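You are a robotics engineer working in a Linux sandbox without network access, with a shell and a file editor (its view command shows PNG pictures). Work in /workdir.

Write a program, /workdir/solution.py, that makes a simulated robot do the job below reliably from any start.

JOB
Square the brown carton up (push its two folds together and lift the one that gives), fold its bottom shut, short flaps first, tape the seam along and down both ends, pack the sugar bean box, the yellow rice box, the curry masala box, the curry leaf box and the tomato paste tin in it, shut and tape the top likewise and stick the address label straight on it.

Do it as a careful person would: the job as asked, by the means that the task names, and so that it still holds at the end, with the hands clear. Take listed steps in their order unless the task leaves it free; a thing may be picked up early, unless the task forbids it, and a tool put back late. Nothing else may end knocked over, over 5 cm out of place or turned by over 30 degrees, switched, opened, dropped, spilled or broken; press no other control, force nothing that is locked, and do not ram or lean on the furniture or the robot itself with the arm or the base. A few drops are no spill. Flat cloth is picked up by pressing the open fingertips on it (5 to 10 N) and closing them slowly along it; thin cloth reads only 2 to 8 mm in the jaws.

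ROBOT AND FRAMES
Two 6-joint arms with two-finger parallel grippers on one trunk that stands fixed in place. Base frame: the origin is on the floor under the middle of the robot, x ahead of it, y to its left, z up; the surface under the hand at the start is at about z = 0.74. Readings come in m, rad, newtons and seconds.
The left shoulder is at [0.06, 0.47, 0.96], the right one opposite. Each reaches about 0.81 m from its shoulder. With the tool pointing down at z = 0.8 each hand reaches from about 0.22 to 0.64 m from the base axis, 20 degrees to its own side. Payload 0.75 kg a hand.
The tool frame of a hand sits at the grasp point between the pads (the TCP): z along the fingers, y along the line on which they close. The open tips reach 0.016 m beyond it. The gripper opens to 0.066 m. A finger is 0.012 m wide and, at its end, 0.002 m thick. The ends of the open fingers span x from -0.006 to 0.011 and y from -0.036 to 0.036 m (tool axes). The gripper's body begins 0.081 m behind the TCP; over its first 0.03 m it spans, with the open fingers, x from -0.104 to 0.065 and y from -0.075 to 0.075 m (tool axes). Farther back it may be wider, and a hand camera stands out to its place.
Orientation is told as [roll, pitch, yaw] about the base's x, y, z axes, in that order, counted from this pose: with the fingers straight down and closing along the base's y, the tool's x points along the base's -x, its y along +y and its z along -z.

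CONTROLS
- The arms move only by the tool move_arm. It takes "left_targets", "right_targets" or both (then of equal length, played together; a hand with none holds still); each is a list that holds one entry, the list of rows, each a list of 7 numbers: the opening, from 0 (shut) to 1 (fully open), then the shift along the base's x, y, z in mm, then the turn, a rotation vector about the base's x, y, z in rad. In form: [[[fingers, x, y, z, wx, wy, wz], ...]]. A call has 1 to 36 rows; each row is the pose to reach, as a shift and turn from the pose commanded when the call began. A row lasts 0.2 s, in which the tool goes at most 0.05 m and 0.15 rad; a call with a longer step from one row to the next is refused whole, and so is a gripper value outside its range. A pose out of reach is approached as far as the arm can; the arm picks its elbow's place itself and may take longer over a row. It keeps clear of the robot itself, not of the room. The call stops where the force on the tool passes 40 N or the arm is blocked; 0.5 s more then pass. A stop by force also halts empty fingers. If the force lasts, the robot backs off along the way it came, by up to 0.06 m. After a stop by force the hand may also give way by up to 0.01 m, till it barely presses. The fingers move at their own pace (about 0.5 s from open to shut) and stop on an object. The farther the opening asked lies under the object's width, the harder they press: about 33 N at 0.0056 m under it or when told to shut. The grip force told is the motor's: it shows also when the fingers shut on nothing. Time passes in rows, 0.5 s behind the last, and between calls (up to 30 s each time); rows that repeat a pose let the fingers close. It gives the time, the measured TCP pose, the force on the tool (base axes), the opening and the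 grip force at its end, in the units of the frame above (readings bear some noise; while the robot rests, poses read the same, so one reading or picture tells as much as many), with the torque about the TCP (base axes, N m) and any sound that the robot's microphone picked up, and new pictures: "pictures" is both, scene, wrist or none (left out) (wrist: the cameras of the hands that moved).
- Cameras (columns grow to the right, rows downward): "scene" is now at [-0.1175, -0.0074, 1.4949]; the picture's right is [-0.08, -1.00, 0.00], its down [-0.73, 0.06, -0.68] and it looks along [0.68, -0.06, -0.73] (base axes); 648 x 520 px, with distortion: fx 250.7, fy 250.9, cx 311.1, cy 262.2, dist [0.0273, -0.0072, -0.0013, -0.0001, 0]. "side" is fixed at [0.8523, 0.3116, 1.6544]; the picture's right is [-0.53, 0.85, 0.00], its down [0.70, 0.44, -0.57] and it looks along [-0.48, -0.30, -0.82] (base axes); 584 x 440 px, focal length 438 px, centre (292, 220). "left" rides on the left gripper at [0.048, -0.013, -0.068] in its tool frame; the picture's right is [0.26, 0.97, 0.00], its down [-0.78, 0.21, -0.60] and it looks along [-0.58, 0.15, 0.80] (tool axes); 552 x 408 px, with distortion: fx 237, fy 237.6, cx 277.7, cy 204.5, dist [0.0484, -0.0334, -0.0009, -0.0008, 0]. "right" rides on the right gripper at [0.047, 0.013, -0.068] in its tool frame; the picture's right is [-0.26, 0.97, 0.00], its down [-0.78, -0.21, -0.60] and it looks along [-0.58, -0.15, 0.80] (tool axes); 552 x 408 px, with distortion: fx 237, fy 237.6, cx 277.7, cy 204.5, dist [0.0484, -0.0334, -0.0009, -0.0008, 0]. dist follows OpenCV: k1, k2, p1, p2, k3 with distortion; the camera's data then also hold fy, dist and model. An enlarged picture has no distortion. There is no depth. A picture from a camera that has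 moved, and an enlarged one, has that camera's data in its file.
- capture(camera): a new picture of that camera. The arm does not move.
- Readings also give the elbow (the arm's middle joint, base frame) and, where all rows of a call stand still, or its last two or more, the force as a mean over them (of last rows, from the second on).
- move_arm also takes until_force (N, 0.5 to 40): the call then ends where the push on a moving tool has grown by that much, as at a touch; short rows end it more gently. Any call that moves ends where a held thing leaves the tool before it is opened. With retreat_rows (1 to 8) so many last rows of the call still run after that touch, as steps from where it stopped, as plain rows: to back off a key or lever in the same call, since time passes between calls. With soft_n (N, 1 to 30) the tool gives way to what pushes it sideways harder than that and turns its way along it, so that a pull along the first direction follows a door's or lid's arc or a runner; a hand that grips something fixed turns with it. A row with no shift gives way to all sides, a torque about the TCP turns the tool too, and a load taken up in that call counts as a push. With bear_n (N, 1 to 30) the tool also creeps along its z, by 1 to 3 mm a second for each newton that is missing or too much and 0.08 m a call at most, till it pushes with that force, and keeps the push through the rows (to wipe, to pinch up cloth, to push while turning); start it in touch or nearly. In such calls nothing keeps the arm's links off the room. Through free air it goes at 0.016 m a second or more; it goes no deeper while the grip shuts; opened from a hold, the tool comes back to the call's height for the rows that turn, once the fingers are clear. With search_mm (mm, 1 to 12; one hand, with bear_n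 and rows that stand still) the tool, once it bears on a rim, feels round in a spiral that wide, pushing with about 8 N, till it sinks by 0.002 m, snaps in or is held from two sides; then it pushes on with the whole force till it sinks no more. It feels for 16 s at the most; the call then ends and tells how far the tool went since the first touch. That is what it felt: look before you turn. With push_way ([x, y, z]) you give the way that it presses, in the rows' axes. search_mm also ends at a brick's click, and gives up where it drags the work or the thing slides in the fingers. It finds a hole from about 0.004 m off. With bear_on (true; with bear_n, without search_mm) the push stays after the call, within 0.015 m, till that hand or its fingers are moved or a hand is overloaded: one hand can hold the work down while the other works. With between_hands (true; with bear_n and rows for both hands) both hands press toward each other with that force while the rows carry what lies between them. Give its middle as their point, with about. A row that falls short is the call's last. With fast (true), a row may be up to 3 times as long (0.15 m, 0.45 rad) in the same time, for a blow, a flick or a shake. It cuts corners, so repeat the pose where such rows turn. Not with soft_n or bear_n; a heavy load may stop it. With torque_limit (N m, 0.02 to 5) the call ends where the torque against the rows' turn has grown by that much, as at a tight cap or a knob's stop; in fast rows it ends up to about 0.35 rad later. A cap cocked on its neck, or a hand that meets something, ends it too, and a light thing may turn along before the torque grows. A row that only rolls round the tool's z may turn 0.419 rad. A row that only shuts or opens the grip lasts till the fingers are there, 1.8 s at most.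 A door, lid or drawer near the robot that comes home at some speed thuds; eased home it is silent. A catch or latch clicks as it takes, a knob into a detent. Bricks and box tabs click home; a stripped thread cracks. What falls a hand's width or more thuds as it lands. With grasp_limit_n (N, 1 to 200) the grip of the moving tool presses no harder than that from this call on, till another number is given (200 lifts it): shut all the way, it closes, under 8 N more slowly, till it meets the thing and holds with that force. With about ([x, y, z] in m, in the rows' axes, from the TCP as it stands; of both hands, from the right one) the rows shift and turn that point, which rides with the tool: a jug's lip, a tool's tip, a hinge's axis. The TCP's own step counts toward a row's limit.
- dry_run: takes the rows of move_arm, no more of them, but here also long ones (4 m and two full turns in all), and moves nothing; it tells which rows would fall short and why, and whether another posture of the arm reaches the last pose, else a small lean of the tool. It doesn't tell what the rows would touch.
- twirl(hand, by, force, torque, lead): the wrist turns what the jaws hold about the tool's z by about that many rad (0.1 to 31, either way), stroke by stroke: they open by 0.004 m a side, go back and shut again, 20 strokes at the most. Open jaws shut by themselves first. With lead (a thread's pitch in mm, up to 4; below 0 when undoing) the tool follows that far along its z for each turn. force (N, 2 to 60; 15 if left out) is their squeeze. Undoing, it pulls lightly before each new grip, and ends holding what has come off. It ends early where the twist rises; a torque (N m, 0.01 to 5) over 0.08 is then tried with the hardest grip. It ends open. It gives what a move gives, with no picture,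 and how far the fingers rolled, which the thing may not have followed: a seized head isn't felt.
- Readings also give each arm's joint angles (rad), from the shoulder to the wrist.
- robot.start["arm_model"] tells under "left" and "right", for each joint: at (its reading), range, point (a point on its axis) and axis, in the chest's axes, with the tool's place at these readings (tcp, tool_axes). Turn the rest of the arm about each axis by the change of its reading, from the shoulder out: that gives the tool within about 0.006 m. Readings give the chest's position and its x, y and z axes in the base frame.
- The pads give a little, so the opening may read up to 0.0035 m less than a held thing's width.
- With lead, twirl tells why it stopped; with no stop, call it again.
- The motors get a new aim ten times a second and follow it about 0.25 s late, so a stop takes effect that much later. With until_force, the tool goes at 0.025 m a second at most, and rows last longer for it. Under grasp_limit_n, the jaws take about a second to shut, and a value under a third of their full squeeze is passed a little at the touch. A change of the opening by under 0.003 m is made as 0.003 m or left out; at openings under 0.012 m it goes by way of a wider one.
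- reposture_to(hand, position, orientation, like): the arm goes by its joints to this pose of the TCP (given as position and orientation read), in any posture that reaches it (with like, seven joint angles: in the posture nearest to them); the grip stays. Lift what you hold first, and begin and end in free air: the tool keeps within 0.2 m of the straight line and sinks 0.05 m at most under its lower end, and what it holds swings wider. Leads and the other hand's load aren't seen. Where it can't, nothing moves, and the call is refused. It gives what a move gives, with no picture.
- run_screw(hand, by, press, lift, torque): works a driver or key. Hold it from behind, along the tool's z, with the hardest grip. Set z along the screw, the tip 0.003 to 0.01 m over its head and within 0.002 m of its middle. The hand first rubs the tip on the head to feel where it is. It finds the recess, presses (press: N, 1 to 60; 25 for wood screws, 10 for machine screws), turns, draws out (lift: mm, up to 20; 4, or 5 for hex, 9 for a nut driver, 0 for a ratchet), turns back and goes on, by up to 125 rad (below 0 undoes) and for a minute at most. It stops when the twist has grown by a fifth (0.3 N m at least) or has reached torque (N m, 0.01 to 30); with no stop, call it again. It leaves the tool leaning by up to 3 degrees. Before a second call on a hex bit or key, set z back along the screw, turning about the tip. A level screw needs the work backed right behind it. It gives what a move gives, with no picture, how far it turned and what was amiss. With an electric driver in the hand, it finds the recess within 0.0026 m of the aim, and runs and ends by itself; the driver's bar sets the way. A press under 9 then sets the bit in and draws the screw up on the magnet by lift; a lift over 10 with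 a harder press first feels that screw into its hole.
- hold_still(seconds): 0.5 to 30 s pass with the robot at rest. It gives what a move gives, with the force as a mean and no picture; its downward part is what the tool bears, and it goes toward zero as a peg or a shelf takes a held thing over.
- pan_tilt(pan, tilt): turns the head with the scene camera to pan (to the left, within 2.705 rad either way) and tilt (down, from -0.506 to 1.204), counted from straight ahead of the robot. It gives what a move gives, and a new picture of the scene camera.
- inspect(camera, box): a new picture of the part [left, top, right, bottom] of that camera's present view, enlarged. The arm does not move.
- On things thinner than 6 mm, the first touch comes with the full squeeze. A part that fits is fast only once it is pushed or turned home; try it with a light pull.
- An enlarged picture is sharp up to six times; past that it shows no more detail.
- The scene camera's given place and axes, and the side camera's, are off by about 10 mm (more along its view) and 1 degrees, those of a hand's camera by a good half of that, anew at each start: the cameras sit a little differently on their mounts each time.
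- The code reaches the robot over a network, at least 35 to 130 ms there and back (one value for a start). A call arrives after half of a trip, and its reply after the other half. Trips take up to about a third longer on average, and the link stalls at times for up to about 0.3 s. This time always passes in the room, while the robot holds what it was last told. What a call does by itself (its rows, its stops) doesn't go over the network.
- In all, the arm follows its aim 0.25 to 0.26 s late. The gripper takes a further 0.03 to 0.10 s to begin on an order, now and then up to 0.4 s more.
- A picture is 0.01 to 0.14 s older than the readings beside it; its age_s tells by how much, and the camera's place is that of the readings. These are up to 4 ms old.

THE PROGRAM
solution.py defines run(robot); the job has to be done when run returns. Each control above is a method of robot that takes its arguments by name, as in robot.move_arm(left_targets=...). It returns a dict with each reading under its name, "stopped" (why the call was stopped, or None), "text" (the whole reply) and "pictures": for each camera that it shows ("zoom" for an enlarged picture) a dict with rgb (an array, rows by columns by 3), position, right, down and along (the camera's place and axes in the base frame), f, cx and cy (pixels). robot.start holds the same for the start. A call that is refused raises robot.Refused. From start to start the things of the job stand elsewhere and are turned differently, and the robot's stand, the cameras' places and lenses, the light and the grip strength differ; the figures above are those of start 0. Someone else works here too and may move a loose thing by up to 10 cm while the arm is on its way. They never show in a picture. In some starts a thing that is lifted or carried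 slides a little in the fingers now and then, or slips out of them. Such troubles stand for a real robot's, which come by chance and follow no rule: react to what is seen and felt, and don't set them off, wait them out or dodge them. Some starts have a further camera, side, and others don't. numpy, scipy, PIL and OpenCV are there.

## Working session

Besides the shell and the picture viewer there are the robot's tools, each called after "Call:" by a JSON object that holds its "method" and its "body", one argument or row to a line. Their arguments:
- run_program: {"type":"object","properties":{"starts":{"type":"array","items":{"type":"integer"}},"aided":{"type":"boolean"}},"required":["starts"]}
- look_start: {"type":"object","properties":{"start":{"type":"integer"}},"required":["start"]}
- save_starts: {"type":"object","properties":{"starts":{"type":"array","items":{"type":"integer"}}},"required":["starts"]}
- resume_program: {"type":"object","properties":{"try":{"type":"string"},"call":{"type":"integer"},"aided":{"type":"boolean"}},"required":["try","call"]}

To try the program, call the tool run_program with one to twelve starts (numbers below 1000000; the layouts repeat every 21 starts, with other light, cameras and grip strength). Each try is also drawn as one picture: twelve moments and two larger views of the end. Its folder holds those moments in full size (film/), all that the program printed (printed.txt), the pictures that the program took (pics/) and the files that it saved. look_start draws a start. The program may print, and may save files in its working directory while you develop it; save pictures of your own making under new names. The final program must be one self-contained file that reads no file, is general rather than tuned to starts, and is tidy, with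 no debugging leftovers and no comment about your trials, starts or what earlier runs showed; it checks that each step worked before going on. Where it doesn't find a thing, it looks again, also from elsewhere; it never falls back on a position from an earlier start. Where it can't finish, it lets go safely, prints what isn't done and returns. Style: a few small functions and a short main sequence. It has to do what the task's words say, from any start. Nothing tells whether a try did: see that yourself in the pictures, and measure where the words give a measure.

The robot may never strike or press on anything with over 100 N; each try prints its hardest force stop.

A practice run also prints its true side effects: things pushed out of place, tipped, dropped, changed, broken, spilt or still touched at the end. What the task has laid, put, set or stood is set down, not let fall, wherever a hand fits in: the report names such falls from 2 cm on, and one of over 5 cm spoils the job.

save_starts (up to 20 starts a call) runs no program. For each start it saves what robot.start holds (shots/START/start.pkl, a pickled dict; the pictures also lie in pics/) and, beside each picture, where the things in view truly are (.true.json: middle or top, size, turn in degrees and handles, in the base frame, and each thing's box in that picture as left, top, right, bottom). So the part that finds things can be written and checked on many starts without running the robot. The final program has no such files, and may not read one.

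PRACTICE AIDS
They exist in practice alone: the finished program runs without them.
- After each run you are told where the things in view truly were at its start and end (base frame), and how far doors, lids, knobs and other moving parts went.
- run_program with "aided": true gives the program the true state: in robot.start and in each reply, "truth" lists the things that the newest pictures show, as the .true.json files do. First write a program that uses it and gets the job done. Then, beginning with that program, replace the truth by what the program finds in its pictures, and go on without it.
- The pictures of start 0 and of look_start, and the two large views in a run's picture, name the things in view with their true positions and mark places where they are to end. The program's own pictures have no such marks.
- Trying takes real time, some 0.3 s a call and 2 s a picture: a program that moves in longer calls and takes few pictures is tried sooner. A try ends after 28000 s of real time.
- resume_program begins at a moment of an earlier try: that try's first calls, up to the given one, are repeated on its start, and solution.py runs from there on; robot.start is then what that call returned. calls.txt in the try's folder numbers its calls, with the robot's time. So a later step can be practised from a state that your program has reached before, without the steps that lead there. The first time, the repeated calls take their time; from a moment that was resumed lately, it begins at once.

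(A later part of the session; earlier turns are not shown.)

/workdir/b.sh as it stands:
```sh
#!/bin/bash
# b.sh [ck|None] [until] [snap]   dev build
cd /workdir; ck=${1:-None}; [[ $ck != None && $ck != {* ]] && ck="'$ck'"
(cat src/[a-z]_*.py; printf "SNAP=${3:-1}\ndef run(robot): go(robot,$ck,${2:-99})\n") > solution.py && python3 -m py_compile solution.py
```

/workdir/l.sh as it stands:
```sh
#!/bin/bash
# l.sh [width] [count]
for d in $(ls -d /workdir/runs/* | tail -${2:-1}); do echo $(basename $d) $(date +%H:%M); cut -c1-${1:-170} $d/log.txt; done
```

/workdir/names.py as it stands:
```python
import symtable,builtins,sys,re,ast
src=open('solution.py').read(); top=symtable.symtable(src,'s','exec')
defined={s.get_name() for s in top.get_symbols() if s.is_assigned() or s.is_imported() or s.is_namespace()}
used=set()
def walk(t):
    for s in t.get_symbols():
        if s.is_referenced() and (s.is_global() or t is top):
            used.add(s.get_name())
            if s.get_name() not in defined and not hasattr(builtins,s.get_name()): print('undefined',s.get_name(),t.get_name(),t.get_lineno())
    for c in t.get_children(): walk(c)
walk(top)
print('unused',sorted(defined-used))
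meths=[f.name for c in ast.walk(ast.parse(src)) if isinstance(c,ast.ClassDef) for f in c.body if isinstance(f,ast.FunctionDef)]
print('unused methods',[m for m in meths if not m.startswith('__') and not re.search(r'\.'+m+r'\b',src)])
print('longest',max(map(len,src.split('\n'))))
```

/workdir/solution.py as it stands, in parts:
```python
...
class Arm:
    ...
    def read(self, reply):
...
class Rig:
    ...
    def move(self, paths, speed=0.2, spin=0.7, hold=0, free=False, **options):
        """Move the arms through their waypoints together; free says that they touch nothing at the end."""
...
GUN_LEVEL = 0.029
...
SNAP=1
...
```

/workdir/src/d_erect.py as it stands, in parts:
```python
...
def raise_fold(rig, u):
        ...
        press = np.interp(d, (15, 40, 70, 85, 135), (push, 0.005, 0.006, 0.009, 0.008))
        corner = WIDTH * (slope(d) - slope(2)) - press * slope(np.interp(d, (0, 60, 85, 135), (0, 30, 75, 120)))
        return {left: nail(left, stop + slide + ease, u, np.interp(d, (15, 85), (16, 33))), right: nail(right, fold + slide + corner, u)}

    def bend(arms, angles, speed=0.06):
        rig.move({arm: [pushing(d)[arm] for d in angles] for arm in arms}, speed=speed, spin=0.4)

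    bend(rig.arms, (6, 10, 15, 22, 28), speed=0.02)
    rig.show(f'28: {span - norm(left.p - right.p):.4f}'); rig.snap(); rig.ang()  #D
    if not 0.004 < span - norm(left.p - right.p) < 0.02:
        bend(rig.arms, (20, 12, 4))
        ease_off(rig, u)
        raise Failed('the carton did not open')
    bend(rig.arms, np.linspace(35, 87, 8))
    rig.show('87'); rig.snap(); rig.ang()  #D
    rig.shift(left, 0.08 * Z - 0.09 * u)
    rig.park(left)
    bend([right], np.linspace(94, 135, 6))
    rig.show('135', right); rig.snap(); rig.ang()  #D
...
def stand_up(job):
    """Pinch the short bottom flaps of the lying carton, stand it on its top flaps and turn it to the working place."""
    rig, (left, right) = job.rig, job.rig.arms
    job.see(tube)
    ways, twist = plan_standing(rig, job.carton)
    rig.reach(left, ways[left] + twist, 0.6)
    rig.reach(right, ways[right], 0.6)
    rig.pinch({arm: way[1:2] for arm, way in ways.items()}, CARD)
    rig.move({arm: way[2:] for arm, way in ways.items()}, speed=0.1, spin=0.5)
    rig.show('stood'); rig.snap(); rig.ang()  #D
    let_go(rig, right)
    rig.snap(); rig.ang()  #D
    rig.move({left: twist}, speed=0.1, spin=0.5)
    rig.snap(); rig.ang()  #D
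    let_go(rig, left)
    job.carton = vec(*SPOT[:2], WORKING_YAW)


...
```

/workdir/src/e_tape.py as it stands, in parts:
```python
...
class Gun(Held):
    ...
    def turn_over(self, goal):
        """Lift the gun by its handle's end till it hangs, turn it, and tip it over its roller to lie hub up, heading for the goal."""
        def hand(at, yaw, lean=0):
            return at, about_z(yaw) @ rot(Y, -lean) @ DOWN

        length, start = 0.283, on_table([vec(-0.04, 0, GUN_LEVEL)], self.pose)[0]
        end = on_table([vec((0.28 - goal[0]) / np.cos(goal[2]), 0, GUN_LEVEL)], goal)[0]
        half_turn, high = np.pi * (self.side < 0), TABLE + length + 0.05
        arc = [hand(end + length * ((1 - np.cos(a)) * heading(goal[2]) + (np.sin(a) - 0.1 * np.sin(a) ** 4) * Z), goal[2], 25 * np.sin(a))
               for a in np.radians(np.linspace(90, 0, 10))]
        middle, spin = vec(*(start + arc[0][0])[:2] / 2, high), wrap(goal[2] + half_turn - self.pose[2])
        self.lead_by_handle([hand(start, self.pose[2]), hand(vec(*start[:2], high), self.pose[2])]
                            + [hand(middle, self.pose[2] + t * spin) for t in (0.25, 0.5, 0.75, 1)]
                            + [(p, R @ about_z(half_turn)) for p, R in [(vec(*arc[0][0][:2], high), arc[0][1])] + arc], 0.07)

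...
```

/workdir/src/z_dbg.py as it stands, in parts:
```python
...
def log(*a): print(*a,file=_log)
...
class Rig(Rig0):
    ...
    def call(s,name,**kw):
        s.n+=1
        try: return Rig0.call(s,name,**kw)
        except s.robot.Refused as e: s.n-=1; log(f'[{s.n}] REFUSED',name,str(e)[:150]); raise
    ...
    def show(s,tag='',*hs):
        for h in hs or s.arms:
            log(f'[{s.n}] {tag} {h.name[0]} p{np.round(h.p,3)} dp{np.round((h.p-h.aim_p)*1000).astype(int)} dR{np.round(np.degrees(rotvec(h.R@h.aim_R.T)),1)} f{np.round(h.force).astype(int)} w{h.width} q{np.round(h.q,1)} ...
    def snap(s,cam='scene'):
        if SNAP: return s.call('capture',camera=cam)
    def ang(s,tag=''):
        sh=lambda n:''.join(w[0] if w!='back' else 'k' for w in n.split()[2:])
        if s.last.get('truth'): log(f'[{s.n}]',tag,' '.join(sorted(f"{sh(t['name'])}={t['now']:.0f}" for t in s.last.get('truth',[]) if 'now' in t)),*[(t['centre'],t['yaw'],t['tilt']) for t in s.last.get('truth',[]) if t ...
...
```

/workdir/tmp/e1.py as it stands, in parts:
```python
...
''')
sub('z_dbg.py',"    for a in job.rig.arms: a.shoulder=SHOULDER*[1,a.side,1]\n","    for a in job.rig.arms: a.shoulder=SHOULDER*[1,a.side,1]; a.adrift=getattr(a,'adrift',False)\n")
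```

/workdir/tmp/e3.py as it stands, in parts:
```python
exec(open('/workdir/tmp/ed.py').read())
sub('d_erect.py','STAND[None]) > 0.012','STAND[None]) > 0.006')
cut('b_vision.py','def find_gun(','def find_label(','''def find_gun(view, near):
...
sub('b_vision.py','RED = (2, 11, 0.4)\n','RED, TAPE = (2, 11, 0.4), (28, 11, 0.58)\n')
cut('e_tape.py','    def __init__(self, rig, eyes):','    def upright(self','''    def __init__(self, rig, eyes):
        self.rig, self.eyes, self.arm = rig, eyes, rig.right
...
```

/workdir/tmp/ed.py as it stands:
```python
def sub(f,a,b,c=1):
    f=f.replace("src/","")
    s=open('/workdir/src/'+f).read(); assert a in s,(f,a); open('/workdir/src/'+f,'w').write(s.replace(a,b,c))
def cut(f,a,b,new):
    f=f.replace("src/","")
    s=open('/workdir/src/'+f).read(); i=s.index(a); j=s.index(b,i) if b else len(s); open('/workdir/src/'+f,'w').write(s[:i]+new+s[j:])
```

```bash
cd /workdir; ./l.sh 200
```

```text
081_start34 13:27
gun lies [ 0.4333 -0.4647  0.4826] 1 home [ 0.4333 -0.4647  0.4826]
[58] gun [[0.502, -0.411, 0.769], 28.0, 0]
[64] pinch r p[ 0.399 -0.483  0.77 ] dp[1 0 1] dR[-0.  -0.4 -0. ] f[1 0 0] w0.0216 q[-0.   0.4  2.2 -0.   0.6 -0.5]
[67] led r p[ 0.283 -0.545  0.775] dp[3 0 6] dR[-0.1 -1.   0.2] f[-11   2  32] w0.0218 q[-0.3  0.2  2.5  0.   0.4  2.3]
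[68] gun [[0.407, -0.497, 0.767], 28.0, 176]
gun lies [ 0.3155 -0.5101  0.4421] -1 home [ 0.4333 -0.4647  0.4826]
[72] gun [[0.405, -0.494, 0.767], 28.0, 175]
gun lies [ 0.3155 -0.5103  0.4407] -1 home [ 0.4333 -0.4647  0.4826]
[73] gun [[0.405, -0.494, 0.767], 28.0, 174]
[80] pinch r p[ 0.279 -0.528  0.768] dp[-1 -1 -1] dR[ 0.1 -0.3 -0.3] f[3 0 0] w0.0218 q[-0.3  0.2  2.6  0.   0.4 -0.7]
[83] led r p[ 0.281 -0.546  0.77 ] dp[ 1 -1  1] dR[-0.2 -0.2  0.1] f[-7 -1  8] w0.0218 q[-0.3  0.2  2.5 -0.   0.4  2.3]
[84] gun [[0.39, -0.466, 0.772], 28.0, 5]
gun lies [ 0.3211 -0.5221  0.4979] 1 home [ 0.4333 -0.4647  0.4826]
[88] gun [[0.388, -0.467, 0.769], 29.0, 0]
[94] pinch r p[ 0.321 -0.521  0.768] dp[ 0  1 -1] dR[-0.1 -0.1 -0.4] f[ 0 -2  7] w0.0218 q[-0.2  0.2  2.4 -0.   0.5 -0.7]
[95] led r p[ 0.432 -0.464  0.768] dp[-1  1 -1] dR[-0.   0.4 -0.1] f[-7 -1  3] w0.0218 q[ 0.   0.5  2.  -0.   0.7 -0.5]
[96] gun [[0.499, -0.409, 0.769], 28.0, 0]
gun lies [ 0.4305 -0.462   0.4789] 1 home [ 0.4333 -0.4647  0.4826]
[100] gun [[0.499, -0.409, 0.769], 28.0, 0]
```

```bash
cd /workdir; python3 - <<'E'
exec(open('/workdir/tmp/ed.py').read())
sub('e_tape.py','0, GUN_LEVEL)], goal)[0]','0, GUN_LEVEL + 0.004)], goal)[0]')
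sub('z_dbg.py',"        if SNAP: return s.call('capture',camera=cam)","        if SNAP or cam is None: return s.call('capture',camera='scene')")
sub('d_erect.py',"rig.show('stood'); rig.snap(); rig.ang()","rig.show('stood'); rig.snap(None); rig.ang()")
sub('d_erect.py',"    rig.snap(); rig.ang()  #D\n    rig.move({left: twist}, speed=0.1, spin=0.5)\n    rig.snap(); rig.ang()","    rig.move({left: twist}, speed=0.1, spin=0.5)\n    rig.snap(None); rig.ang()")
E
cat > sum.sh <<'E'
#!/bin/bash
# sum.sh run : short summary of the logs
for d in $(ls -d /workdir/runs/$1_* | sort -V); do n=${d##*start}; echo "== $n (layout $((n%21)))"; grep -E "TROUBLE|FAILED|STOP|DONE|Traceback|Error|label at|REFUSED|thud${2:+|$2}" $d/log.txt $d/printed.txt -h | sed 's/(the readings are from after.*//; s/; the commanded pose is.*one//' | cut -c1-150 | head -${3:-12}; done
E
./b.sh None 99 0 && grep -c "GUN_LEVEL + 0.004" solution.py; ./final.sh >/dev/null 2>&1; python3 names.py; ./b.sh None 99 0; tail -2 solution.py
```

```text
1
unused ['run']
unused methods []
longest 144
SNAP=0
def run(robot): go(robot,None,99)
```

Call:
{"method": "run_program", "body": {
  "starts": [57,58,56,60,61,51,46,48,52,59,41,54],
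  "aided": true
}}

```text
start 57: the program ran to its end; ended at 325 s after 236 calls; force stops 0; side effects: none; picture: runs/082_start57/film.png
truly, at the start (base frame, m): brown carton middle [0.5, -0.039, 0.742], turned -83.0 degrees; sugar bean box middle [0.371, 0.172, 0.761], turned 0.0 degrees; brown carton inside top [0.455, -0.044, 0.828], turned -83.0 degrees; yellow rice box middle [0.377, 0.255, 0.761], turned 5.0 degrees; curry masala box middle [0.526, 0.137, 0.755], turned 1.0 degrees; curry leaf box middle [0.51, 0.327, 0.754], turned 44.0 degrees; tomato paste tin middle [0.352, -0.362, 0.759], turned -66.0 degrees; address label middle [0.7, 0.152, 0.815], turned -80.0 degrees; brown carton front bottom flap middle [0.406, -0.05, 0.742], turned to 0.0 degrees (shut 90.0, open 0.0); brown carton left bottom flap middle [0.406, -0.015, 0.749], turned to 0.0 degrees (shut 90.0, open 0.0); brown carton back bottom flap middle [0.427, -0.219, 0.752], turned to 0.0 degrees (shut 90.0, open 0.0); brown carton left wall middle [0.495, -0.004, 0.749], turned to 2.0 degrees (shut 90.0, open 0.0); brown carton back wall middle [0.52, -0.208, 0.752], turned to 178.0 degrees (shut 90.0, open 0.0); brown carton left top flap middle [0.585, 0.007, 0.749], turned to 0.0 degrees (shut 90.0, open 0.0); label feeder middle [0.725, 0.157, 0.777], turned -80.0 degrees; brown carton front top flap middle [0.593, -0.028, 0.742], turned to 0.0 degrees (shut 90.0, open 0.0)
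truly, at the end (base frame, m): brown carton middle [0.5, -0.039, 0.742], turned -83.0 degrees; sugar bean box middle [0.371, 0.172, 0.761], turned 0.0 degrees; brown carton inside top [0.455, -0.044, 0.828], turned -83.0 degrees; yellow rice box middle [0.377, 0.255, 0.761], turned 5.0 degrees; curry masala box middle [0.502, 0.216, 0.755], turned -4.0 degrees; curry leaf box middle [0.51, 0.327, 0.754], turned 44.0 degrees; tomato paste tin middle [0.352, -0.362, 0.759], turned -66.0 degrees; address label middle [0.7, 0.152, 0.815], turned -80.0 degrees; brown carton right bottom flap middle [0.435, -0.253, 0.745], turned to -0.0 degrees (shut 90.0, open 0.0); brown carton back bottom flap middle [0.427, -0.219, 0.752], turned to 0.0 degrees (shut 90.0, open 0.0); red tape gun middle [0.579, -0.408, 0.769], turned 12.0 degrees; brown carton back wall middle [0.52, -0.208, 0.752], turned to 178.0 degrees (shut 90.0, open 0.0)
truly, parts that move: brown carton front bottom flap turns from 90 (shut) to 0 (open) degrees: 0 at the start, 0 to 0 on the way, 0 at the end; brown carton left bottom flap turns from 90 (shut) to 0 (open) degrees: 0 at the start, 0 to 0 on the way, 0 at the end; brown carton back bottom flap turns from 90 (shut) to 0 (open) degrees: 0 at the start, 0 to 0 on the way, 0 at the end; brown carton left wall turns from 90 (shut) to 0 (open) degrees: 2 at the start, 2 to 2 on the way, 2 at the end; brown carton back wall turns from 90 (shut) to 0 (open) degrees: 178 at the start, 178 to 178 on the way, 178 at the end; brown carton left top flap turns from 90 (shut) to 0 (open) degrees: 0 at the start, 0 to 0 on the way, 0 at the end; brown carton front top flap turns from 90 (shut) to 0 (open) degrees: 0 at the start, 0 to 0 on the way, 0 at the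 end; brown carton back top flap turns from 90 (shut) to 0 (open) degrees: 0 at the start, 0 to 0 on the way, 0 at the end
FAILED squaring the carton up the left hand cannot reach [0.47 0.02 0.84]

start 58: the program ran to its end; ended at 809 s after 439 calls; force stops 0; side effects: none; picture: runs/082_start58/film.png
truly, at the start (base frame, m): brown carton middle [0.426, 0.072, 0.742], turned -91.0 degrees; sugar bean box middle [0.374, 0.28, 0.761], turned -72.0 degrees; brown carton inside top [0.381, 0.072, 0.828], turned -91.0 degrees; yellow rice box middle [0.278, 0.45, 0.761], turned 132.0 degrees; curry masala box middle [0.662, 0.176, 0.755], turned 43.0 degrees; curry leaf box middle [0.512, 0.318, 0.754], turned 59.0 degrees; tomato paste tin middle [0.231, -0.126, 0.759], turned 149.0 degrees; address label middle [0.618, 0.316, 0.815], turned -78.0 degrees; brown carton front bottom flap middle [0.332, 0.073, 0.742], turned to 0.0 degrees (shut 90.0, open 0.0); brown carton left bottom flap middle [0.336, 0.108, 0.749], turned to 0.0 degrees (shut 90.0, open 0.0); brown carton back bottom flap middle [0.33, -0.097, 0.752], turned to 0.0 degrees (shut 90.0, open 0.0); brown carton left wall middle [0.426, 0.107, 0.749], turned to 2.0 degrees (shut 90.0, open 0.0); brown carton back wall middle [0.424, -0.098, 0.752], turned to 178.0 degrees (shut 90.0, open 0.0); brown carton front top flap middle [0.52, 0.07, 0.742], turned to 0.0 degrees (shut 90.0, open 0.0); brown carton left top flap middle [0.516, 0.106, 0.749], turned to 0.0 degrees (shut 90.0, open 0.0); brown carton back top flap middle [0.517, -0.099, 0.752], turned to 0.0 degrees (shut 90.0, open 0.0)
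truly, at the end (base frame, m): brown carton middle [0.297, -0.087, 0.876], turned -6.0 degrees; sugar bean box middle [0.378, 0.337, 0.761], turned -27.0 degrees; brown carton inside top [0.306, -0.001, 0.921], turned -6.0 degrees; yellow rice box middle [0.278, 0.45, 0.761], turned 132.0 degrees; curry masala box middle [0.662, 0.176, 0.755], turned 43.0 degrees; curry leaf box middle [0.512, 0.318, 0.754], turned 59.0 degrees; tomato paste tin middle [0.315, -0.501, 0.759], turned -165.0 degrees; address label middle [0.618, 0.316, 0.815], turned -78.0 degrees; red tape gun middle [0.42, -0.337, 0.769], turned 6.0 degrees; brown carton back wall middle [0.315, 0.086, 0.876], turned to 89.9 degrees (shut 90.0, open 0.0); brown carton back bottom flap middle [0.31, 0.043, 0.927], turned to 90.4 degrees (shut 90.0, open 0.0); brown carton front bottom flap middle [0.302, -0.044, 0.927], turned to 90.2 degrees (shut 90.0, open 0.0); brown carton back top flap middle [0.315, 0.086, 0.783], turned to -0.8 degrees (shut 90.0, open 0.0); brown carton front top flap middle [0.297, -0.086, 0.783], turned to 1.4 degrees (shut 90.0, open 0.0); label feeder middle [0.643, 0.322, 0.777], turned -78.0 degrees; brown carton right bottom flap middle [0.384, -0.009, 0.92], turned to 94.5 degrees (shut 90.0, open 0.0)
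truly, parts that move: brown carton front bottom flap turns from 90 (shut) to 0 (open) degrees: 0 at the start, -1.2 to 90.4 on the way, 90.2 at the end; brown carton left bottom flap turns from 90 (shut) to 0 (open) degrees: 0 at the start, -2.3 to 140.2 on the way, 91.8 at the end; brown carton back bottom flap turns from 90 (shut) to 0 (open) degrees: 0 at the start, -1.4 to 90.6 on the way, 90.4 at the end; brown carton left wall turns from 90 (shut) to 0 (open) degrees: 2 at the start, 2 to 135 on the way, 90.1 at the end; brown carton back wall turns from 90 (shut) to 0 (open) degrees: 178 at the start, 45 to 178 on the way, 89.9 at the end; brown carton front top flap turns from 90 (shut) to 0 (open) degrees: 0 at the start, -0.3 to 3.6 on the way, 1.4 at the end; brown carton left top flap turns from 90 (shut) to 0 (open) degrees: 0 at the start, 0 to 0 on the way, -0 at the end; brown carton back top flap turns from 90 (shut) to 0 (open) degrees: 0 at the start, -6 to 1.5 on the way, -0.8 at the end
FAILED shutting and taping the bottom the tape tore

start 56: the program ran to its end; ended at 1013 s after 549 calls; force stops 0; side effects: none; picture: runs/082_start56/film.png
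truly, at the start (base frame, m): brown carton middle [0.426, 0.108, 0.742], turned -92.0 degrees; sugar bean box middle [0.353, 0.316, 0.761], turned 13.0 degrees; brown carton inside top [0.381, 0.109, 0.828], turned -92.0 degrees; yellow rice box middle [0.361, 0.446, 0.761], turned 88.0 degrees; curry masala box middle [0.631, 0.117, 0.755], turned -144.0 degrees; curry leaf box middle [0.463, 0.393, 0.754], turned 88.0 degrees; tomato paste tin middle [0.258, -0.256, 0.759], turned -29.0 degrees; address label middle [0.563, 0.413, 0.815], turned -73.0 degrees; brown carton back bottom flap middle [0.328, -0.059, 0.752], turned to 0.0 degrees (shut 90.0, open 0.0); brown carton front bottom flap middle [0.332, 0.11, 0.742], turned to 0.0 degrees (shut 90.0, open 0.0); brown carton left bottom flap middle [0.337, 0.145, 0.749], turned to 0.0 degrees (shut 90.0, open 0.0); brown carton back wall middle [0.421, -0.062, 0.752], turned to 178.0 degrees (shut 90.0, open 0.0); brown carton left wall middle [0.427, 0.143, 0.749], turned to 2.0 degrees (shut 90.0, open 0.0); label feeder middle [0.588, 0.42, 0.777], turned -73.0 degrees; brown carton back top flap middle [0.515, -0.064, 0.752], turned to 0.0 degrees (shut 90.0, open 0.0); brown carton front top flap middle [0.52, 0.105, 0.742], turned to 0.0 degrees (shut 90.0, open 0.0)
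truly, at the end (base frame, m): brown carton middle [0.363, -0.114, 0.792], turned 159.0 degrees; brown carton inside top [0.394, -0.032, 0.748], turned 159.0 degrees; yellow rice box middle [0.395, -0.036, 0.764], turned 70.0 degrees; curry masala box middle [0.323, -0.007, 0.804], turned 69.0 degrees; curry leaf box middle [0.402, -0.008, 0.799], turned 67.0 degrees; tomato paste tin middle [0.368, -0.073, 0.804], turned 41.0 degrees; address label middle [0.404, 0.01, 0.845], turned -110.0 degrees; red tape gun middle [0.518, -0.309, 0.769], turned 17.0 degrees; label feeder middle [0.588, 0.42, 0.777], turned -73.0 degrees; brown carton front top flap middle [0.379, -0.073, 0.843], turned to 90.2 degrees (shut 90.0, open 0.0); brown carton left top flap middle [0.464, -0.061, 0.839], turned to 90.0 degrees (shut 90.0, open 0.0)
truly, parts that move: brown carton back bottom flap turns from 90 (shut) to 0 (open) degrees: 0 at the start, -0.2 to 90.3 on the way, 90 at the end; brown carton front bottom flap turns from 90 (shut) to 0 (open) degrees: 0 at the start, 0 to 90.3 on the way, 90 at the end; brown carton left bottom flap turns from 90 (shut) to 0 (open) degrees: 0 at the start, -1.5 to 149.9 on the way, 89.7 at the end; brown carton back wall turns from 90 (shut) to 0 (open) degrees: 178 at the start, 45 to 178 on the way, 92.2 at the end; brown carton left wall turns from 90 (shut) to 0 (open) degrees: 2 at the start, 2 to 135 on the way, 87.8 at the end; brown carton back top flap turns from 90 (shut) to 0 (open) degrees: 0 at the start, -62.5 to 90.3 on the way, 90.3 at the end; brown carton front top flap turns from 90 (shut) to 0 (open) degrees: 0 at the start, -64.1 to 90.3 on the way, 90.2 at the end; brown carton left top flap turns from 90 (shut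) to 0 (open) degrees: 0 at the start, 0 to 147.8 on the way, 90 at the end

start 60: the program ran to its end; ended at 966 s after 531 calls; force stops 0; side effects: none; picture: runs/082_start60/film.png
truly, at the start (base frame, m): brown carton middle [0.44, 0.067, 0.742], turned -79.0 degrees; sugar bean box middle [0.268, 0.264, 0.761], turned -16.0 degrees; brown carton inside top [0.396, 0.059, 0.828], turned -79.0 degrees; yellow rice box middle [0.427, 0.407, 0.761], turned -84.0 degrees; curry masala box middle [0.433, 0.28, 0.755], turned -14.0 degrees; curry leaf box middle [0.323, 0.384, 0.754], turned 66.0 degrees; tomato paste tin middle [0.246, -0.311, 0.759], turned -86.0 degrees; address label middle [0.666, 0.172, 0.815], turned -82.0 degrees; brown carton front bottom flap middle [0.348, 0.049, 0.742], turned to 0.0 degrees (shut 90.0, open 0.0); brown carton left bottom flap middle [0.345, 0.084, 0.749], turned to 0.0 degrees (shut 90.0, open 0.0); brown carton back bottom flap middle [0.381, -0.118, 0.752], turned to 0.0 degrees (shut 90.0, open 0.0); brown carton right bottom flap middle [0.392, -0.151, 0.745], turned to -0.0 degrees (shut 90.0, open 0.0); brown carton left wall middle [0.433, 0.102, 0.749], turned to 2.0 degrees (shut 90.0, open 0.0); brown carton back wall middle [0.473, -0.099, 0.752], turned to 178.0 degrees (shut 90.0, open 0.0); brown carton left top flap middle [0.521, 0.12, 0.749], turned to 0.0 degrees (shut 90.0, open 0.0); brown carton front top flap middle [0.532, 0.086, 0.742], turned to 0.0 degrees (shut 90.0, open 0.0)
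truly, at the end (base frame, m): brown carton middle [0.364, -0.109, 0.792], turned 159.0 degrees; sugar bean box middle [0.329, -0.005, 0.768], turned -109.0 degrees; brown carton inside top [0.395, -0.028, 0.748], turned 159.0 degrees; yellow rice box middle [0.399, -0.031, 0.766], turned -109.0 degrees; curry masala box middle [0.324, -0.003, 0.804], turned -110.0 degrees; curry leaf box middle [0.395, -0.005, 0.801], turned -109.0 degrees; tomato paste tin middle [0.368, -0.069, 0.805], turned -11.0 degrees; address label middle [0.403, 0.013, 0.845], turned -110.0 degrees; red tape gun middle [0.488, -0.295, 0.769], turned 20.0 degrees; brown carton front top flap middle [0.379, -0.069, 0.843], turned to 90.2 degrees (shut 90.0, open 0.0); brown carton left top flap middle [0.465, -0.056, 0.839], turned to 90.0 degrees (shut 90.0, open 0.0)
truly, parts that move: brown carton front bottom flap turns from 90 (shut) to 0 (open) degrees: 0 at the start, -1.1 to 90.3 on the way, 90 at the end; brown carton left bottom flap turns from 90 (shut) to 0 (open) degrees: 0 at the start, -1.1 to 146.4 on the way, 89.7 at the end; brown carton back bottom flap turns from 90 (shut) to 0 (open) degrees: 0 at the start, -1.5 to 90.4 on the way, 90 at the end; brown carton right bottom flap turns from 90 (shut) to 0 (open) degrees: -0 at the start, -1.5 to 156.6 on the way, 89.7 at the end; brown carton left wall turns from 90 (shut) to 0 (open) degrees: 2 at the start, 2 to 135 on the way, 87.9 at the end; brown carton back wall turns from 90 (shut) to 0 (open) degrees: 178 at the start, 45 to 178 on the way, 92.1 at the end; brown carton left top flap turns from 90 (shut) to 0 (open) degrees: 0 at the start, 0 to 145.8 on the way, 90 at the end; brown carton front top flap turns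 from 90 (shut) to 0 (open) degrees: 0 at the start, -64.5 to 90.3 on the way, 90.2 at the end

start 61: the program ran to its end; ended at 380 s after 321 calls; force stops 0; side effects: none; picture: runs/082_start61/film.png
truly, at the start (base frame, m): brown carton middle [0.432, 0.092, 0.742], turned -94.0 degrees; sugar bean box middle [0.329, 0.267, 0.761], turned -9.0 degrees; brown carton inside top [0.387, 0.095, 0.828], turned -94.0 degrees; yellow rice box middle [0.358, 0.428, 0.761], turned -88.0 degrees; curry masala box middle [0.663, 0.2, 0.755], turned 85.0 degrees; curry leaf box middle [0.545, 0.343, 0.754], turned 129.0 degrees; tomato paste tin middle [0.309, -0.321, 0.759], turned -117.0 degrees; address label middle [0.646, 0.345, 0.815], turned -92.0 degrees; brown carton back bottom flap middle [0.326, -0.071, 0.752], turned to 0.0 degrees (shut 90.0, open 0.0); brown carton back wall middle [0.42, -0.077, 0.752], turned to 178.0 degrees (shut 90.0, open 0.0); brown carton front bottom flap middle [0.338, 0.099, 0.742], turned to 0.0 degrees (shut 90.0, open 0.0); brown carton left bottom flap middle [0.344, 0.133, 0.749], turned to 0.0 degrees (shut 90.0, open 0.0); brown carton left wall middle [0.434, 0.127, 0.749], turned to 2.0 degrees (shut 90.0, open 0.0); brown carton back top flap middle [0.514, -0.084, 0.752], turned to 0.0 degrees (shut 90.0, open 0.0); brown carton front top flap middle [0.525, 0.086, 0.742], turned to 0.0 degrees (shut 90.0, open 0.0); brown carton left top flap middle [0.524, 0.121, 0.749], turned to 0.0 degrees (shut 90.0, open 0.0)
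truly, at the end (base frame, m): brown carton middle [0.432, 0.092, 0.742], turned -94.0 degrees; sugar bean box middle [0.329, 0.267, 0.761], turned -9.0 degrees; brown carton inside top [0.387, 0.095, 0.828], turned -94.0 degrees; yellow rice box middle [0.358, 0.428, 0.761], turned -88.0 degrees; curry masala box middle [0.663, 0.2, 0.755], turned 85.0 degrees; curry leaf box middle [0.545, 0.343, 0.754], turned 129.0 degrees; tomato paste tin middle [0.309, -0.321, 0.759], turned -117.0 degrees; address label middle [0.646, 0.345, 0.815], turned -92.0 degrees; red tape gun middle [0.485, -0.375, 0.769], turned 36.0 degrees; brown carton left bottom flap middle [0.344, 0.133, 0.749], turned to 0.0 degrees (shut 90.0, open 0.0); brown carton left wall middle [0.434, 0.127, 0.749], turned to 2.0 degrees (shut 90.0, open 0.0); brown carton right bottom flap middle [0.328, -0.106, 0.745], turned to -0.0 degrees (shut 90.0, open 0.0); brown carton right wall middle [0.418, -0.113, 0.745], turned to 2.0 degrees (shut 90.0, open 0.0); label feeder middle [0.672, 0.344, 0.777], turned -92.0 degrees; brown carton front bottom flap middle [0.338, 0.099, 0.742], turned to 0.0 degrees (shut 90.0, open 0.0)
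truly, parts that move: brown carton back bottom flap turns from 90 (shut) to 0 (open) degrees: 0 at the start, 0 to 0 on the way, 0 at the end; brown carton back wall turns from 90 (shut) to 0 (open) degrees: 178 at the start, 178 to 178 on the way, 178 at the end; brown carton front bottom flap turns from 90 (shut) to 0 (open) degrees: 0 at the start, 0 to 0 on the way, 0 at the end; brown carton left bottom flap turns from 90 (shut) to 0 (open) degrees: 0 at the start, 0 to 0 on the way, 0 at the end; brown carton left wall turns from 90 (shut) to 0 (open) degrees: 2 at the start, 2 to 2 on the way, 2 at the end; brown carton back top flap turns from 90 (shut) to 0 (open) degrees: 0 at the start, 0 to 0 on the way, 0 at the end; brown carton front top flap turns from 90 (shut) to 0 (open) degrees: 0 at the start, 0 to 0 on the way, 0 at the end; brown carton left top flap turns from 90 (shut) to 0 (open) degrees: 0 at the start, 0 to 0 on the way, 0 at the end
FAILED finding the carton the flat carton was not seen well enough

start 51: the program ran to its end; ended at 1059 s after 557 calls; force stops 0; side effects: none; picture: runs/082_start51/film.png
truly, at the start (base frame, m): brown carton middle [0.499, 0.017, 0.742], turned -96.0 degrees; sugar bean box middle [0.403, 0.212, 0.761], turned 164.0 degrees; brown carton inside top [0.455, 0.022, 0.828], turned -96.0 degrees; yellow rice box middle [0.307, 0.378, 0.761], turned 59.0 degrees; curry masala box middle [0.444, 0.353, 0.755], turned -50.0 degrees; curry leaf box middle [0.578, 0.324, 0.754], turned 99.0 degrees; tomato paste tin middle [0.314, -0.283, 0.759], turned -123.0 degrees; address label middle [0.688, 0.211, 0.815], turned -108.0 degrees; brown carton left bottom flap middle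 [0.414, 0.062, 0.749], turned to 0.0 degrees (shut 90.0, open 0.0); brown carton back bottom flap middle [0.387, -0.141, 0.752], turned to 0.0 degrees (shut 90.0, open 0.0); brown carton front bottom flap middle [0.406, 0.028, 0.742], turned to 0.0 degrees (shut 90.0, open 0.0); brown carton left wall middle [0.503, 0.052, 0.749], turned to 2.0 degrees (shut 90.0, open 0.0); brown carton back wall middle [0.481, -0.151, 0.752], turned to 178.0 degrees (shut 90.0, open 0.0); brown carton left top flap middle [0.592, 0.043, 0.749], turned to 0.0 degrees (shut 90.0, open 0.0); brown carton front top flap middle [0.593, 0.007, 0.742], turned to 0.0 degrees (shut 90.0, open 0.0); brown carton back top flap middle [0.574, -0.162, 0.752], turned to 0.0 degrees (shut 90.0, open 0.0)
truly, at the end (base frame, m): brown carton middle [0.358, -0.107, 0.792], turned 161.0 degrees; sugar bean box middle [0.321, -0.001, 0.768], turned 71.0 degrees; brown carton inside top [0.387, -0.025, 0.748], turned 161.0 degrees; yellow rice box middle [0.388, -0.031, 0.764], turned 71.0 degrees; curry masala box middle [0.315, 0.0, 0.804], turned -107.0 degrees; curry leaf box middle [0.387, 0.002, 0.799], turned -109.0 degrees; tomato paste tin middle [0.364, -0.068, 0.804], turned -46.0 degrees; address label middle [0.393, 0.018, 0.845], turned -109.0 degrees; red tape gun middle [0.43, -0.351, 0.769], turned 11.0 degrees; brown carton front top flap middle [0.373, -0.066, 0.843], turned to 90.2 degrees (shut 90.0, open 0.0); brown carton left top flap middle [0.458, -0.051, 0.838], turned to 91.3 degrees (shut 90.0, open 0.0)
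truly, parts that move: brown carton left bottom flap turns from 90 (shut) to 0 (open) degrees: 0 at the start, -2.4 to 151.5 on the way, 89.7 at the end; brown carton back bottom flap turns from 90 (shut) to 0 (open) degrees: 0 at the start, -1.5 to 90.3 on the way, 90 at the end; brown carton front bottom flap turns from 90 (shut) to 0 (open) degrees: 0 at the start, -1.4 to 90.3 on the way, 90 at the end; brown carton left wall turns from 90 (shut) to 0 (open) degrees: 2 at the start, 2 to 135 on the way, 87.8 at the end; brown carton back wall turns from 90 (shut) to 0 (open) degrees: 178 at the start, 45 to 178 on the way, 92.2 at the end; brown carton left top flap turns from 90 (shut) to 0 (open) degrees: 0 at the start, 0 to 150.1 on the way, 91.3 at the end; brown carton front top flap turns from 90 (shut) to 0 (open) degrees: 0 at the start, -63.6 to 90.3 on the way, 90.2 at the end; brown carton back top flap turns from 90 (shut) to 0 (open) degrees: 0 at the start, -61.7 to 90.3 on the way, 90.3 at the end

start 46: the program ran to its end; ended at 292 s after 187 calls; force stops 0; side effects: none; picture: runs/082_start46/film.png
truly, at the start (base frame, m): brown carton middle [0.34, -0.025, 0.742], turned -70.0 degrees; sugar bean box middle [0.268, 0.277, 0.761], turned 145.0 degrees; brown carton inside top [0.298, -0.04, 0.828], turned -70.0 degrees; yellow rice box middle [0.376, 0.425, 0.761], turned -30.0 degrees; curry masala box middle [0.588, 0.07, 0.755], turned 70.0 degrees; curry leaf box middle [0.427, 0.285, 0.754], turned -133.0 degrees; tomato paste tin middle [0.271, -0.335, 0.759], turned -90.0 degrees; address label middle [0.56, 0.312, 0.815], turned -76.0 degrees; label feeder middle [0.586, 0.318, 0.777], turned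 -76.0 degrees; brown carton left bottom flap middle [0.243, -0.022, 0.749], turned to 0.0 degrees (shut 90.0, open 0.0); brown carton left wall middle [0.328, 0.008, 0.749], turned to 2.0 degrees (shut 90.0, open 0.0); brown carton front bottom flap middle [0.251, -0.056, 0.742], turned to 0.0 degrees (shut 90.0, open 0.0); brown carton left top flap middle [0.412, 0.039, 0.749], turned to 0.0 degrees (shut 90.0, open 0.0); brown carton front top flap middle [0.428, 0.007, 0.742], turned to 0.0 degrees (shut 90.0, open 0.0); brown carton back bottom flap middle [0.308, -0.216, 0.752], turned to 0.0 degrees (shut 90.0, open 0.0); brown carton back wall middle [0.397, -0.185, 0.752], turned to 178.0 degrees (shut 90.0, open 0.0)
truly, at the end (base frame, m): brown carton middle [0.355, -0.026, 0.876], turned -42.0 degrees; sugar bean box middle [0.268, 0.277, 0.761], turned 145.0 degrees; brown carton inside top [0.413, 0.039, 0.921], turned -42.0 degrees; yellow rice box middle [0.376, 0.425, 0.761], turned -30.0 degrees; curry masala box middle [0.588, 0.07, 0.755], turned 70.0 degrees; curry leaf box middle [0.427, 0.285, 0.754], turned -133.0 degrees; tomato paste tin middle [0.271, -0.335, 0.759], turned -90.0 degrees; address label middle [0.56, 0.312, 0.815], turned -76.0 degrees; red tape gun middle [0.378, -0.417, 0.769], turned 9.0 degrees; brown carton left bottom flap middle [0.351, 0.094, 0.947], turned to 56.3 degrees (shut 90.0, open 0.0); brown carton left wall middle [0.325, 0.119, 0.876], turned to 88.0 degrees (shut 90.0, open 0.0); brown carton back bottom flap middle [0.475, 0.099, 0.97], turned to 1.4 degrees (shut 90.0, open 0.0); label feeder middle [0.586, 0.318, 0.777], turned -76.0 degrees; brown carton back wall middle [0.476, 0.1, 0.876],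 turned to 92.0 degrees (shut 90.0, open 0.0); brown carton left top flap middle [0.325, 0.119, 0.787], turned to 0.0 degrees (shut 90.0, open 0.0); brown carton front bottom flap middle [0.356, -0.025, 0.97], turned to 1.2 degrees (shut 90.0, open 0.0)
truly, parts that move: brown carton left bottom flap turns from 90 (shut) to 0 (open) degrees: 0 at the start, -2 to 95.4 on the way, 56.3 at the end; brown carton left wall turns from 90 (shut) to 0 (open) degrees: 2 at the start, 2 to 135 on the way, 88 at the end; brown carton front bottom flap turns from 90 (shut) to 0 (open) degrees: 0 at the start, 0 to 2.4 on the way, 1.2 at the end; brown carton left top flap turns from 90 (shut) to 0 (open) degrees: 0 at the start, 0 to 0 on the way, 0 at the end; brown carton front top flap turns from 90 (shut) to 0 (open) degrees: 0 at the start, 0 to 1.3 on the way, 0.3 at the end; brown carton back bottom flap turns from 90 (shut) to 0 (open) degrees: 0 at the start, 0 to 6.6 on the way, 1.4 at the end; brown carton back wall turns from 90 (shut) to 0 (open) degrees: 178 at the start, 45 to 178 on the way, 92 at the end; brown carton back top flap turns from 90 (shut) to 0 (open) degrees: 0 at the start, -0.3 to 1.3 on the way, 1.3 at the end
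FAILED shutting and taping the bottom the left hand cannot reach [0.5  0.13 1.01]

start 48: the program ran to its end; ended at 908 s after 512 calls; force stops 0; side effects: pk carton back top is still touched; pk carton front top is still touched; picture: runs/082_start48/film.png
truly, at the start (base frame, m): brown carton middle [0.37, -0.054, 0.742], turned -84.0 degrees; sugar bean box middle [0.46, 0.331, 0.761], turned -103.0 degrees; brown carton inside top [0.325, -0.058, 0.828], turned -84.0 degrees; yellow rice box middle [0.296, 0.207, 0.761], turned -29.0 degrees; curry masala box middle [0.44, 0.176, 0.755], turned 24.0 degrees; curry leaf box middle [0.283, 0.305, 0.754], turned -5.0 degrees; tomato paste tin middle [0.26, -0.394, 0.759], turned -61.0 degrees; address label middle [0.645, 0.067, 0.815], turned -51.0 degrees; brown carton left wall middle [0.366, -0.019, 0.749], turned to 2.0 degrees (shut 90.0, open 0.0); brown carton front bottom flap middle [0.276, -0.063, 0.742], turned to 0.0 degrees (shut 90.0, open 0.0); brown carton left bottom flap middle [0.277, -0.028, 0.749], turned to 0.0 degrees (shut 90.0, open 0.0); brown carton back wall middle [0.386, -0.223, 0.752], turned to 178.0 degrees (shut 90.0, open 0.0); brown carton back bottom flap middle [0.293, -0.232, 0.752], turned to 0.0 degrees (shut 90.0, open 0.0); brown carton front top flap middle [0.463, -0.045, 0.742], turned to 0.0 degrees (shut 90.0, open 0.0); brown carton left top flap middle [0.456, -0.01, 0.749], turned to 0.0 degrees (shut 90.0, open 0.0); brown carton back top flap middle [0.479, -0.214, 0.752], turned to 0.0 degrees (shut 90.0, open 0.0)
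truly, at the end (base frame, m): brown carton middle [0.357, -0.119, 0.792], turned 158.0 degrees; sugar bean box middle [0.321, -0.007, 0.768], turned -112.0 degrees; brown carton inside top [0.39, -0.039, 0.748], turned 158.0 degrees; yellow rice box middle [0.392, -0.041, 0.764], turned -111.0 degrees; curry masala box middle [0.312, -0.013, 0.804], turned 73.0 degrees; curry leaf box middle [0.392, -0.011, 0.799], turned -111.0 degrees; tomato paste tin middle [0.364, -0.08, 0.804], turned 9.0 degrees; address label middle [0.645, 0.067, 0.815], turned -51.0 degrees; brown carton right top flap middle [0.315, -0.006, 0.839], turned to 90.0 degrees (shut 90.0, open 0.0); brown carton right wall middle [0.275, 0.009, 0.792], turned to 87.8 degrees (shut 90.0, open 0.0); brown carton back top flap middle [0.401, 0.004, 0.843], turned to 90.3 degrees (shut 90.0, open 0.0); brown carton front top flap middle [0.374, -0.079, 0.843], turned to 89.6 degrees (shut 90.0, open 0.0); brown carton back wall middle [0.417, 0.044, 0.792], turned to 92.2 degrees (shut 90.0, open 0.0); brown carton back bottom flap middle [0.401, 0.004, 0.742], turned to 90.0 degrees (shut 90.0, open 0.0); brown carton front bottom flap middle [0.374, -0.079, 0.742], turned to 90.0 degrees (shut 90.0, open 0.0); brown carton left top flap middle [0.46, -0.069, 0.836], turned to 94.1 degrees (shut 90.0, open 0.0)
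truly, parts that move: brown carton left wall turns from 90 (shut) to 0 (open) degrees: 2 at the start, 2 to 135 on the way, 87.8 at the end; brown carton front bottom flap turns from 90 (shut) to 0 (open) degrees: 0 at the start, -0.5 to 90.3 on the way, 90 at the end; brown carton left bottom flap turns from 90 (shut) to 0 (open) degrees: 0 at the start, -2.9 to 147 on the way, 89.7 at the end; brown carton back wall turns from 90 (shut) to 0 (open) degrees: 178 at the start, 45 to 178 on the way, 92.2 at the end; brown carton back bottom flap turns from 90 (shut) to 0 (open) degrees: 0 at the start, -1.5 to 90.4 on the way, 90 at the end; brown carton front top flap turns from 90 (shut) to 0 (open) degrees: 0 at the start, -62.9 to 90.4 on the way, 89.6 at the end; brown carton left top flap turns from 90 (shut) to 0 (open) degrees: 0 at the start, 0 to 155.7 on the way, 94.1 at the end; brown carton back top flap turns from 90 (shut) to 0 (open) degrees: 0 at the start, -63.2 to 90.3 on the way, 90.3 at the end
FAILED taping the top the right hand cannot reach [ 0.69 -0.22  0.83]

start 52: the program ran to its end; ended at 905 s after 516 calls; force stops 0; side effects: none; picture: runs/082_start52/film.png
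truly, at the start (base frame, m): brown carton middle [0.336, 0.034, 0.742], turned -99.0 degrees; sugar bean box middle [0.259, 0.241, 0.761], turned 100.0 degrees; brown carton inside top [0.292, 0.041, 0.828], turned -99.0 degrees; yellow rice box middle [0.412, 0.359, 0.761], turned 23.0 degrees; curry masala box middle [0.549, 0.122, 0.755], turned -90.0 degrees; curry leaf box middle [0.425, 0.263, 0.754], turned 8.0 degrees; tomato paste tin middle [0.266, -0.374, 0.759], turned -97.0 degrees; address label middle [0.546, 0.312, 0.815], turned -83.0 degrees; brown carton back wall middle [0.309, -0.133, 0.752], turned to 178.0 degrees (shut 90.0, open 0.0); brown carton back bottom flap middle [0.216, -0.118, 0.752], turned to 0.0 degrees (shut 90.0, open 0.0); brown carton front bottom flap middle [0.243, 0.049, 0.742], turned to 0.0 degrees (shut 90.0, open 0.0); brown carton left wall middle [0.341, 0.069, 0.749], turned to 2.0 degrees (shut 90.0, open 0.0); brown carton left bottom flap middle [0.252, 0.083, 0.749], turned to 0.0 degrees (shut 90.0, open 0.0); brown carton right wall middle [0.303, -0.168, 0.745], turned to 2.0 degrees (shut 90.0, open 0.0); brown carton back top flap middle [0.401, -0.148, 0.752], turned to 0.0 degrees (shut 90.0, open 0.0); brown carton front top flap middle [0.428, 0.019, 0.742], turned to 0.0 degrees (shut 90.0, open 0.0)
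truly, at the end (base frame, m): brown carton middle [0.351, -0.117, 0.792], turned 157.0 degrees; sugar bean box middle [0.32, -0.007, 0.768], turned 70.0 degrees; brown carton inside top [0.385, -0.038, 0.748], turned 157.0 degrees; yellow rice box middle [0.387, -0.041, 0.764], turned 67.0 degrees; curry masala box middle [0.312, -0.011, 0.804], turned -111.0 degrees; curry leaf box middle [0.386, -0.015, 0.799], turned 67.0 degrees; tomato paste tin middle [0.356, -0.076, 0.804], turned -32.0 degrees; address label middle [0.392, 0.005, 0.845], turned -113.0 degrees; red tape gun middle [0.453, -0.357, 0.769], turned 19.0 degrees; label feeder middle [0.572, 0.315, 0.777], turned -83.0 degrees; brown carton front top flap middle [0.368, -0.078, 0.843], turned to 90.2 degrees (shut 90.0, open 0.0); brown carton left top flap middle [0.454, -0.069, 0.838], turned to 91.8 degrees (shut 90.0, open 0.0)
truly, parts that move: brown carton back wall turns from 90 (shut) to 0 (open) degrees: 178 at the start, 45 to 178 on the way, 92.1 at the end; brown carton back bottom flap turns from 90 (shut) to 0 (open) degrees: 0 at the start, -1.5 to 90.4 on the way, 90 at the end; brown carton front bottom flap turns from 90 (shut) to 0 (open) degrees: 0 at the start, -1 to 90.3 on the way, 90 at the end; brown carton left wall turns from 90 (shut) to 0 (open) degrees: 2 at the start, 2 to 135 on the way, 87.9 at the end; brown carton left bottom flap turns from 90 (shut) to 0 (open) degrees: 0 at the start, -0.7 to 147.9 on the way, 89.7 at the end; brown carton right wall turns from 90 (shut) to 0 (open) degrees: 2 at the start, 2 to 135 on the way, 87.9 at the end; brown carton back top flap turns from 90 (shut) to 0 (open) degrees: 0 at the start, -63.3 to 90.3 on the way, 90.3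 at the end; brown carton front top flap turns from 90 (shut) to 0 (open) degrees: 0 at the start, -60.4 to 90.3 on the way, 90.2 at the end

start 59: the program ran to its end; ended at 557 s after 321 calls; force stops 0; side effects: none; picture: runs/082_start59/film.png
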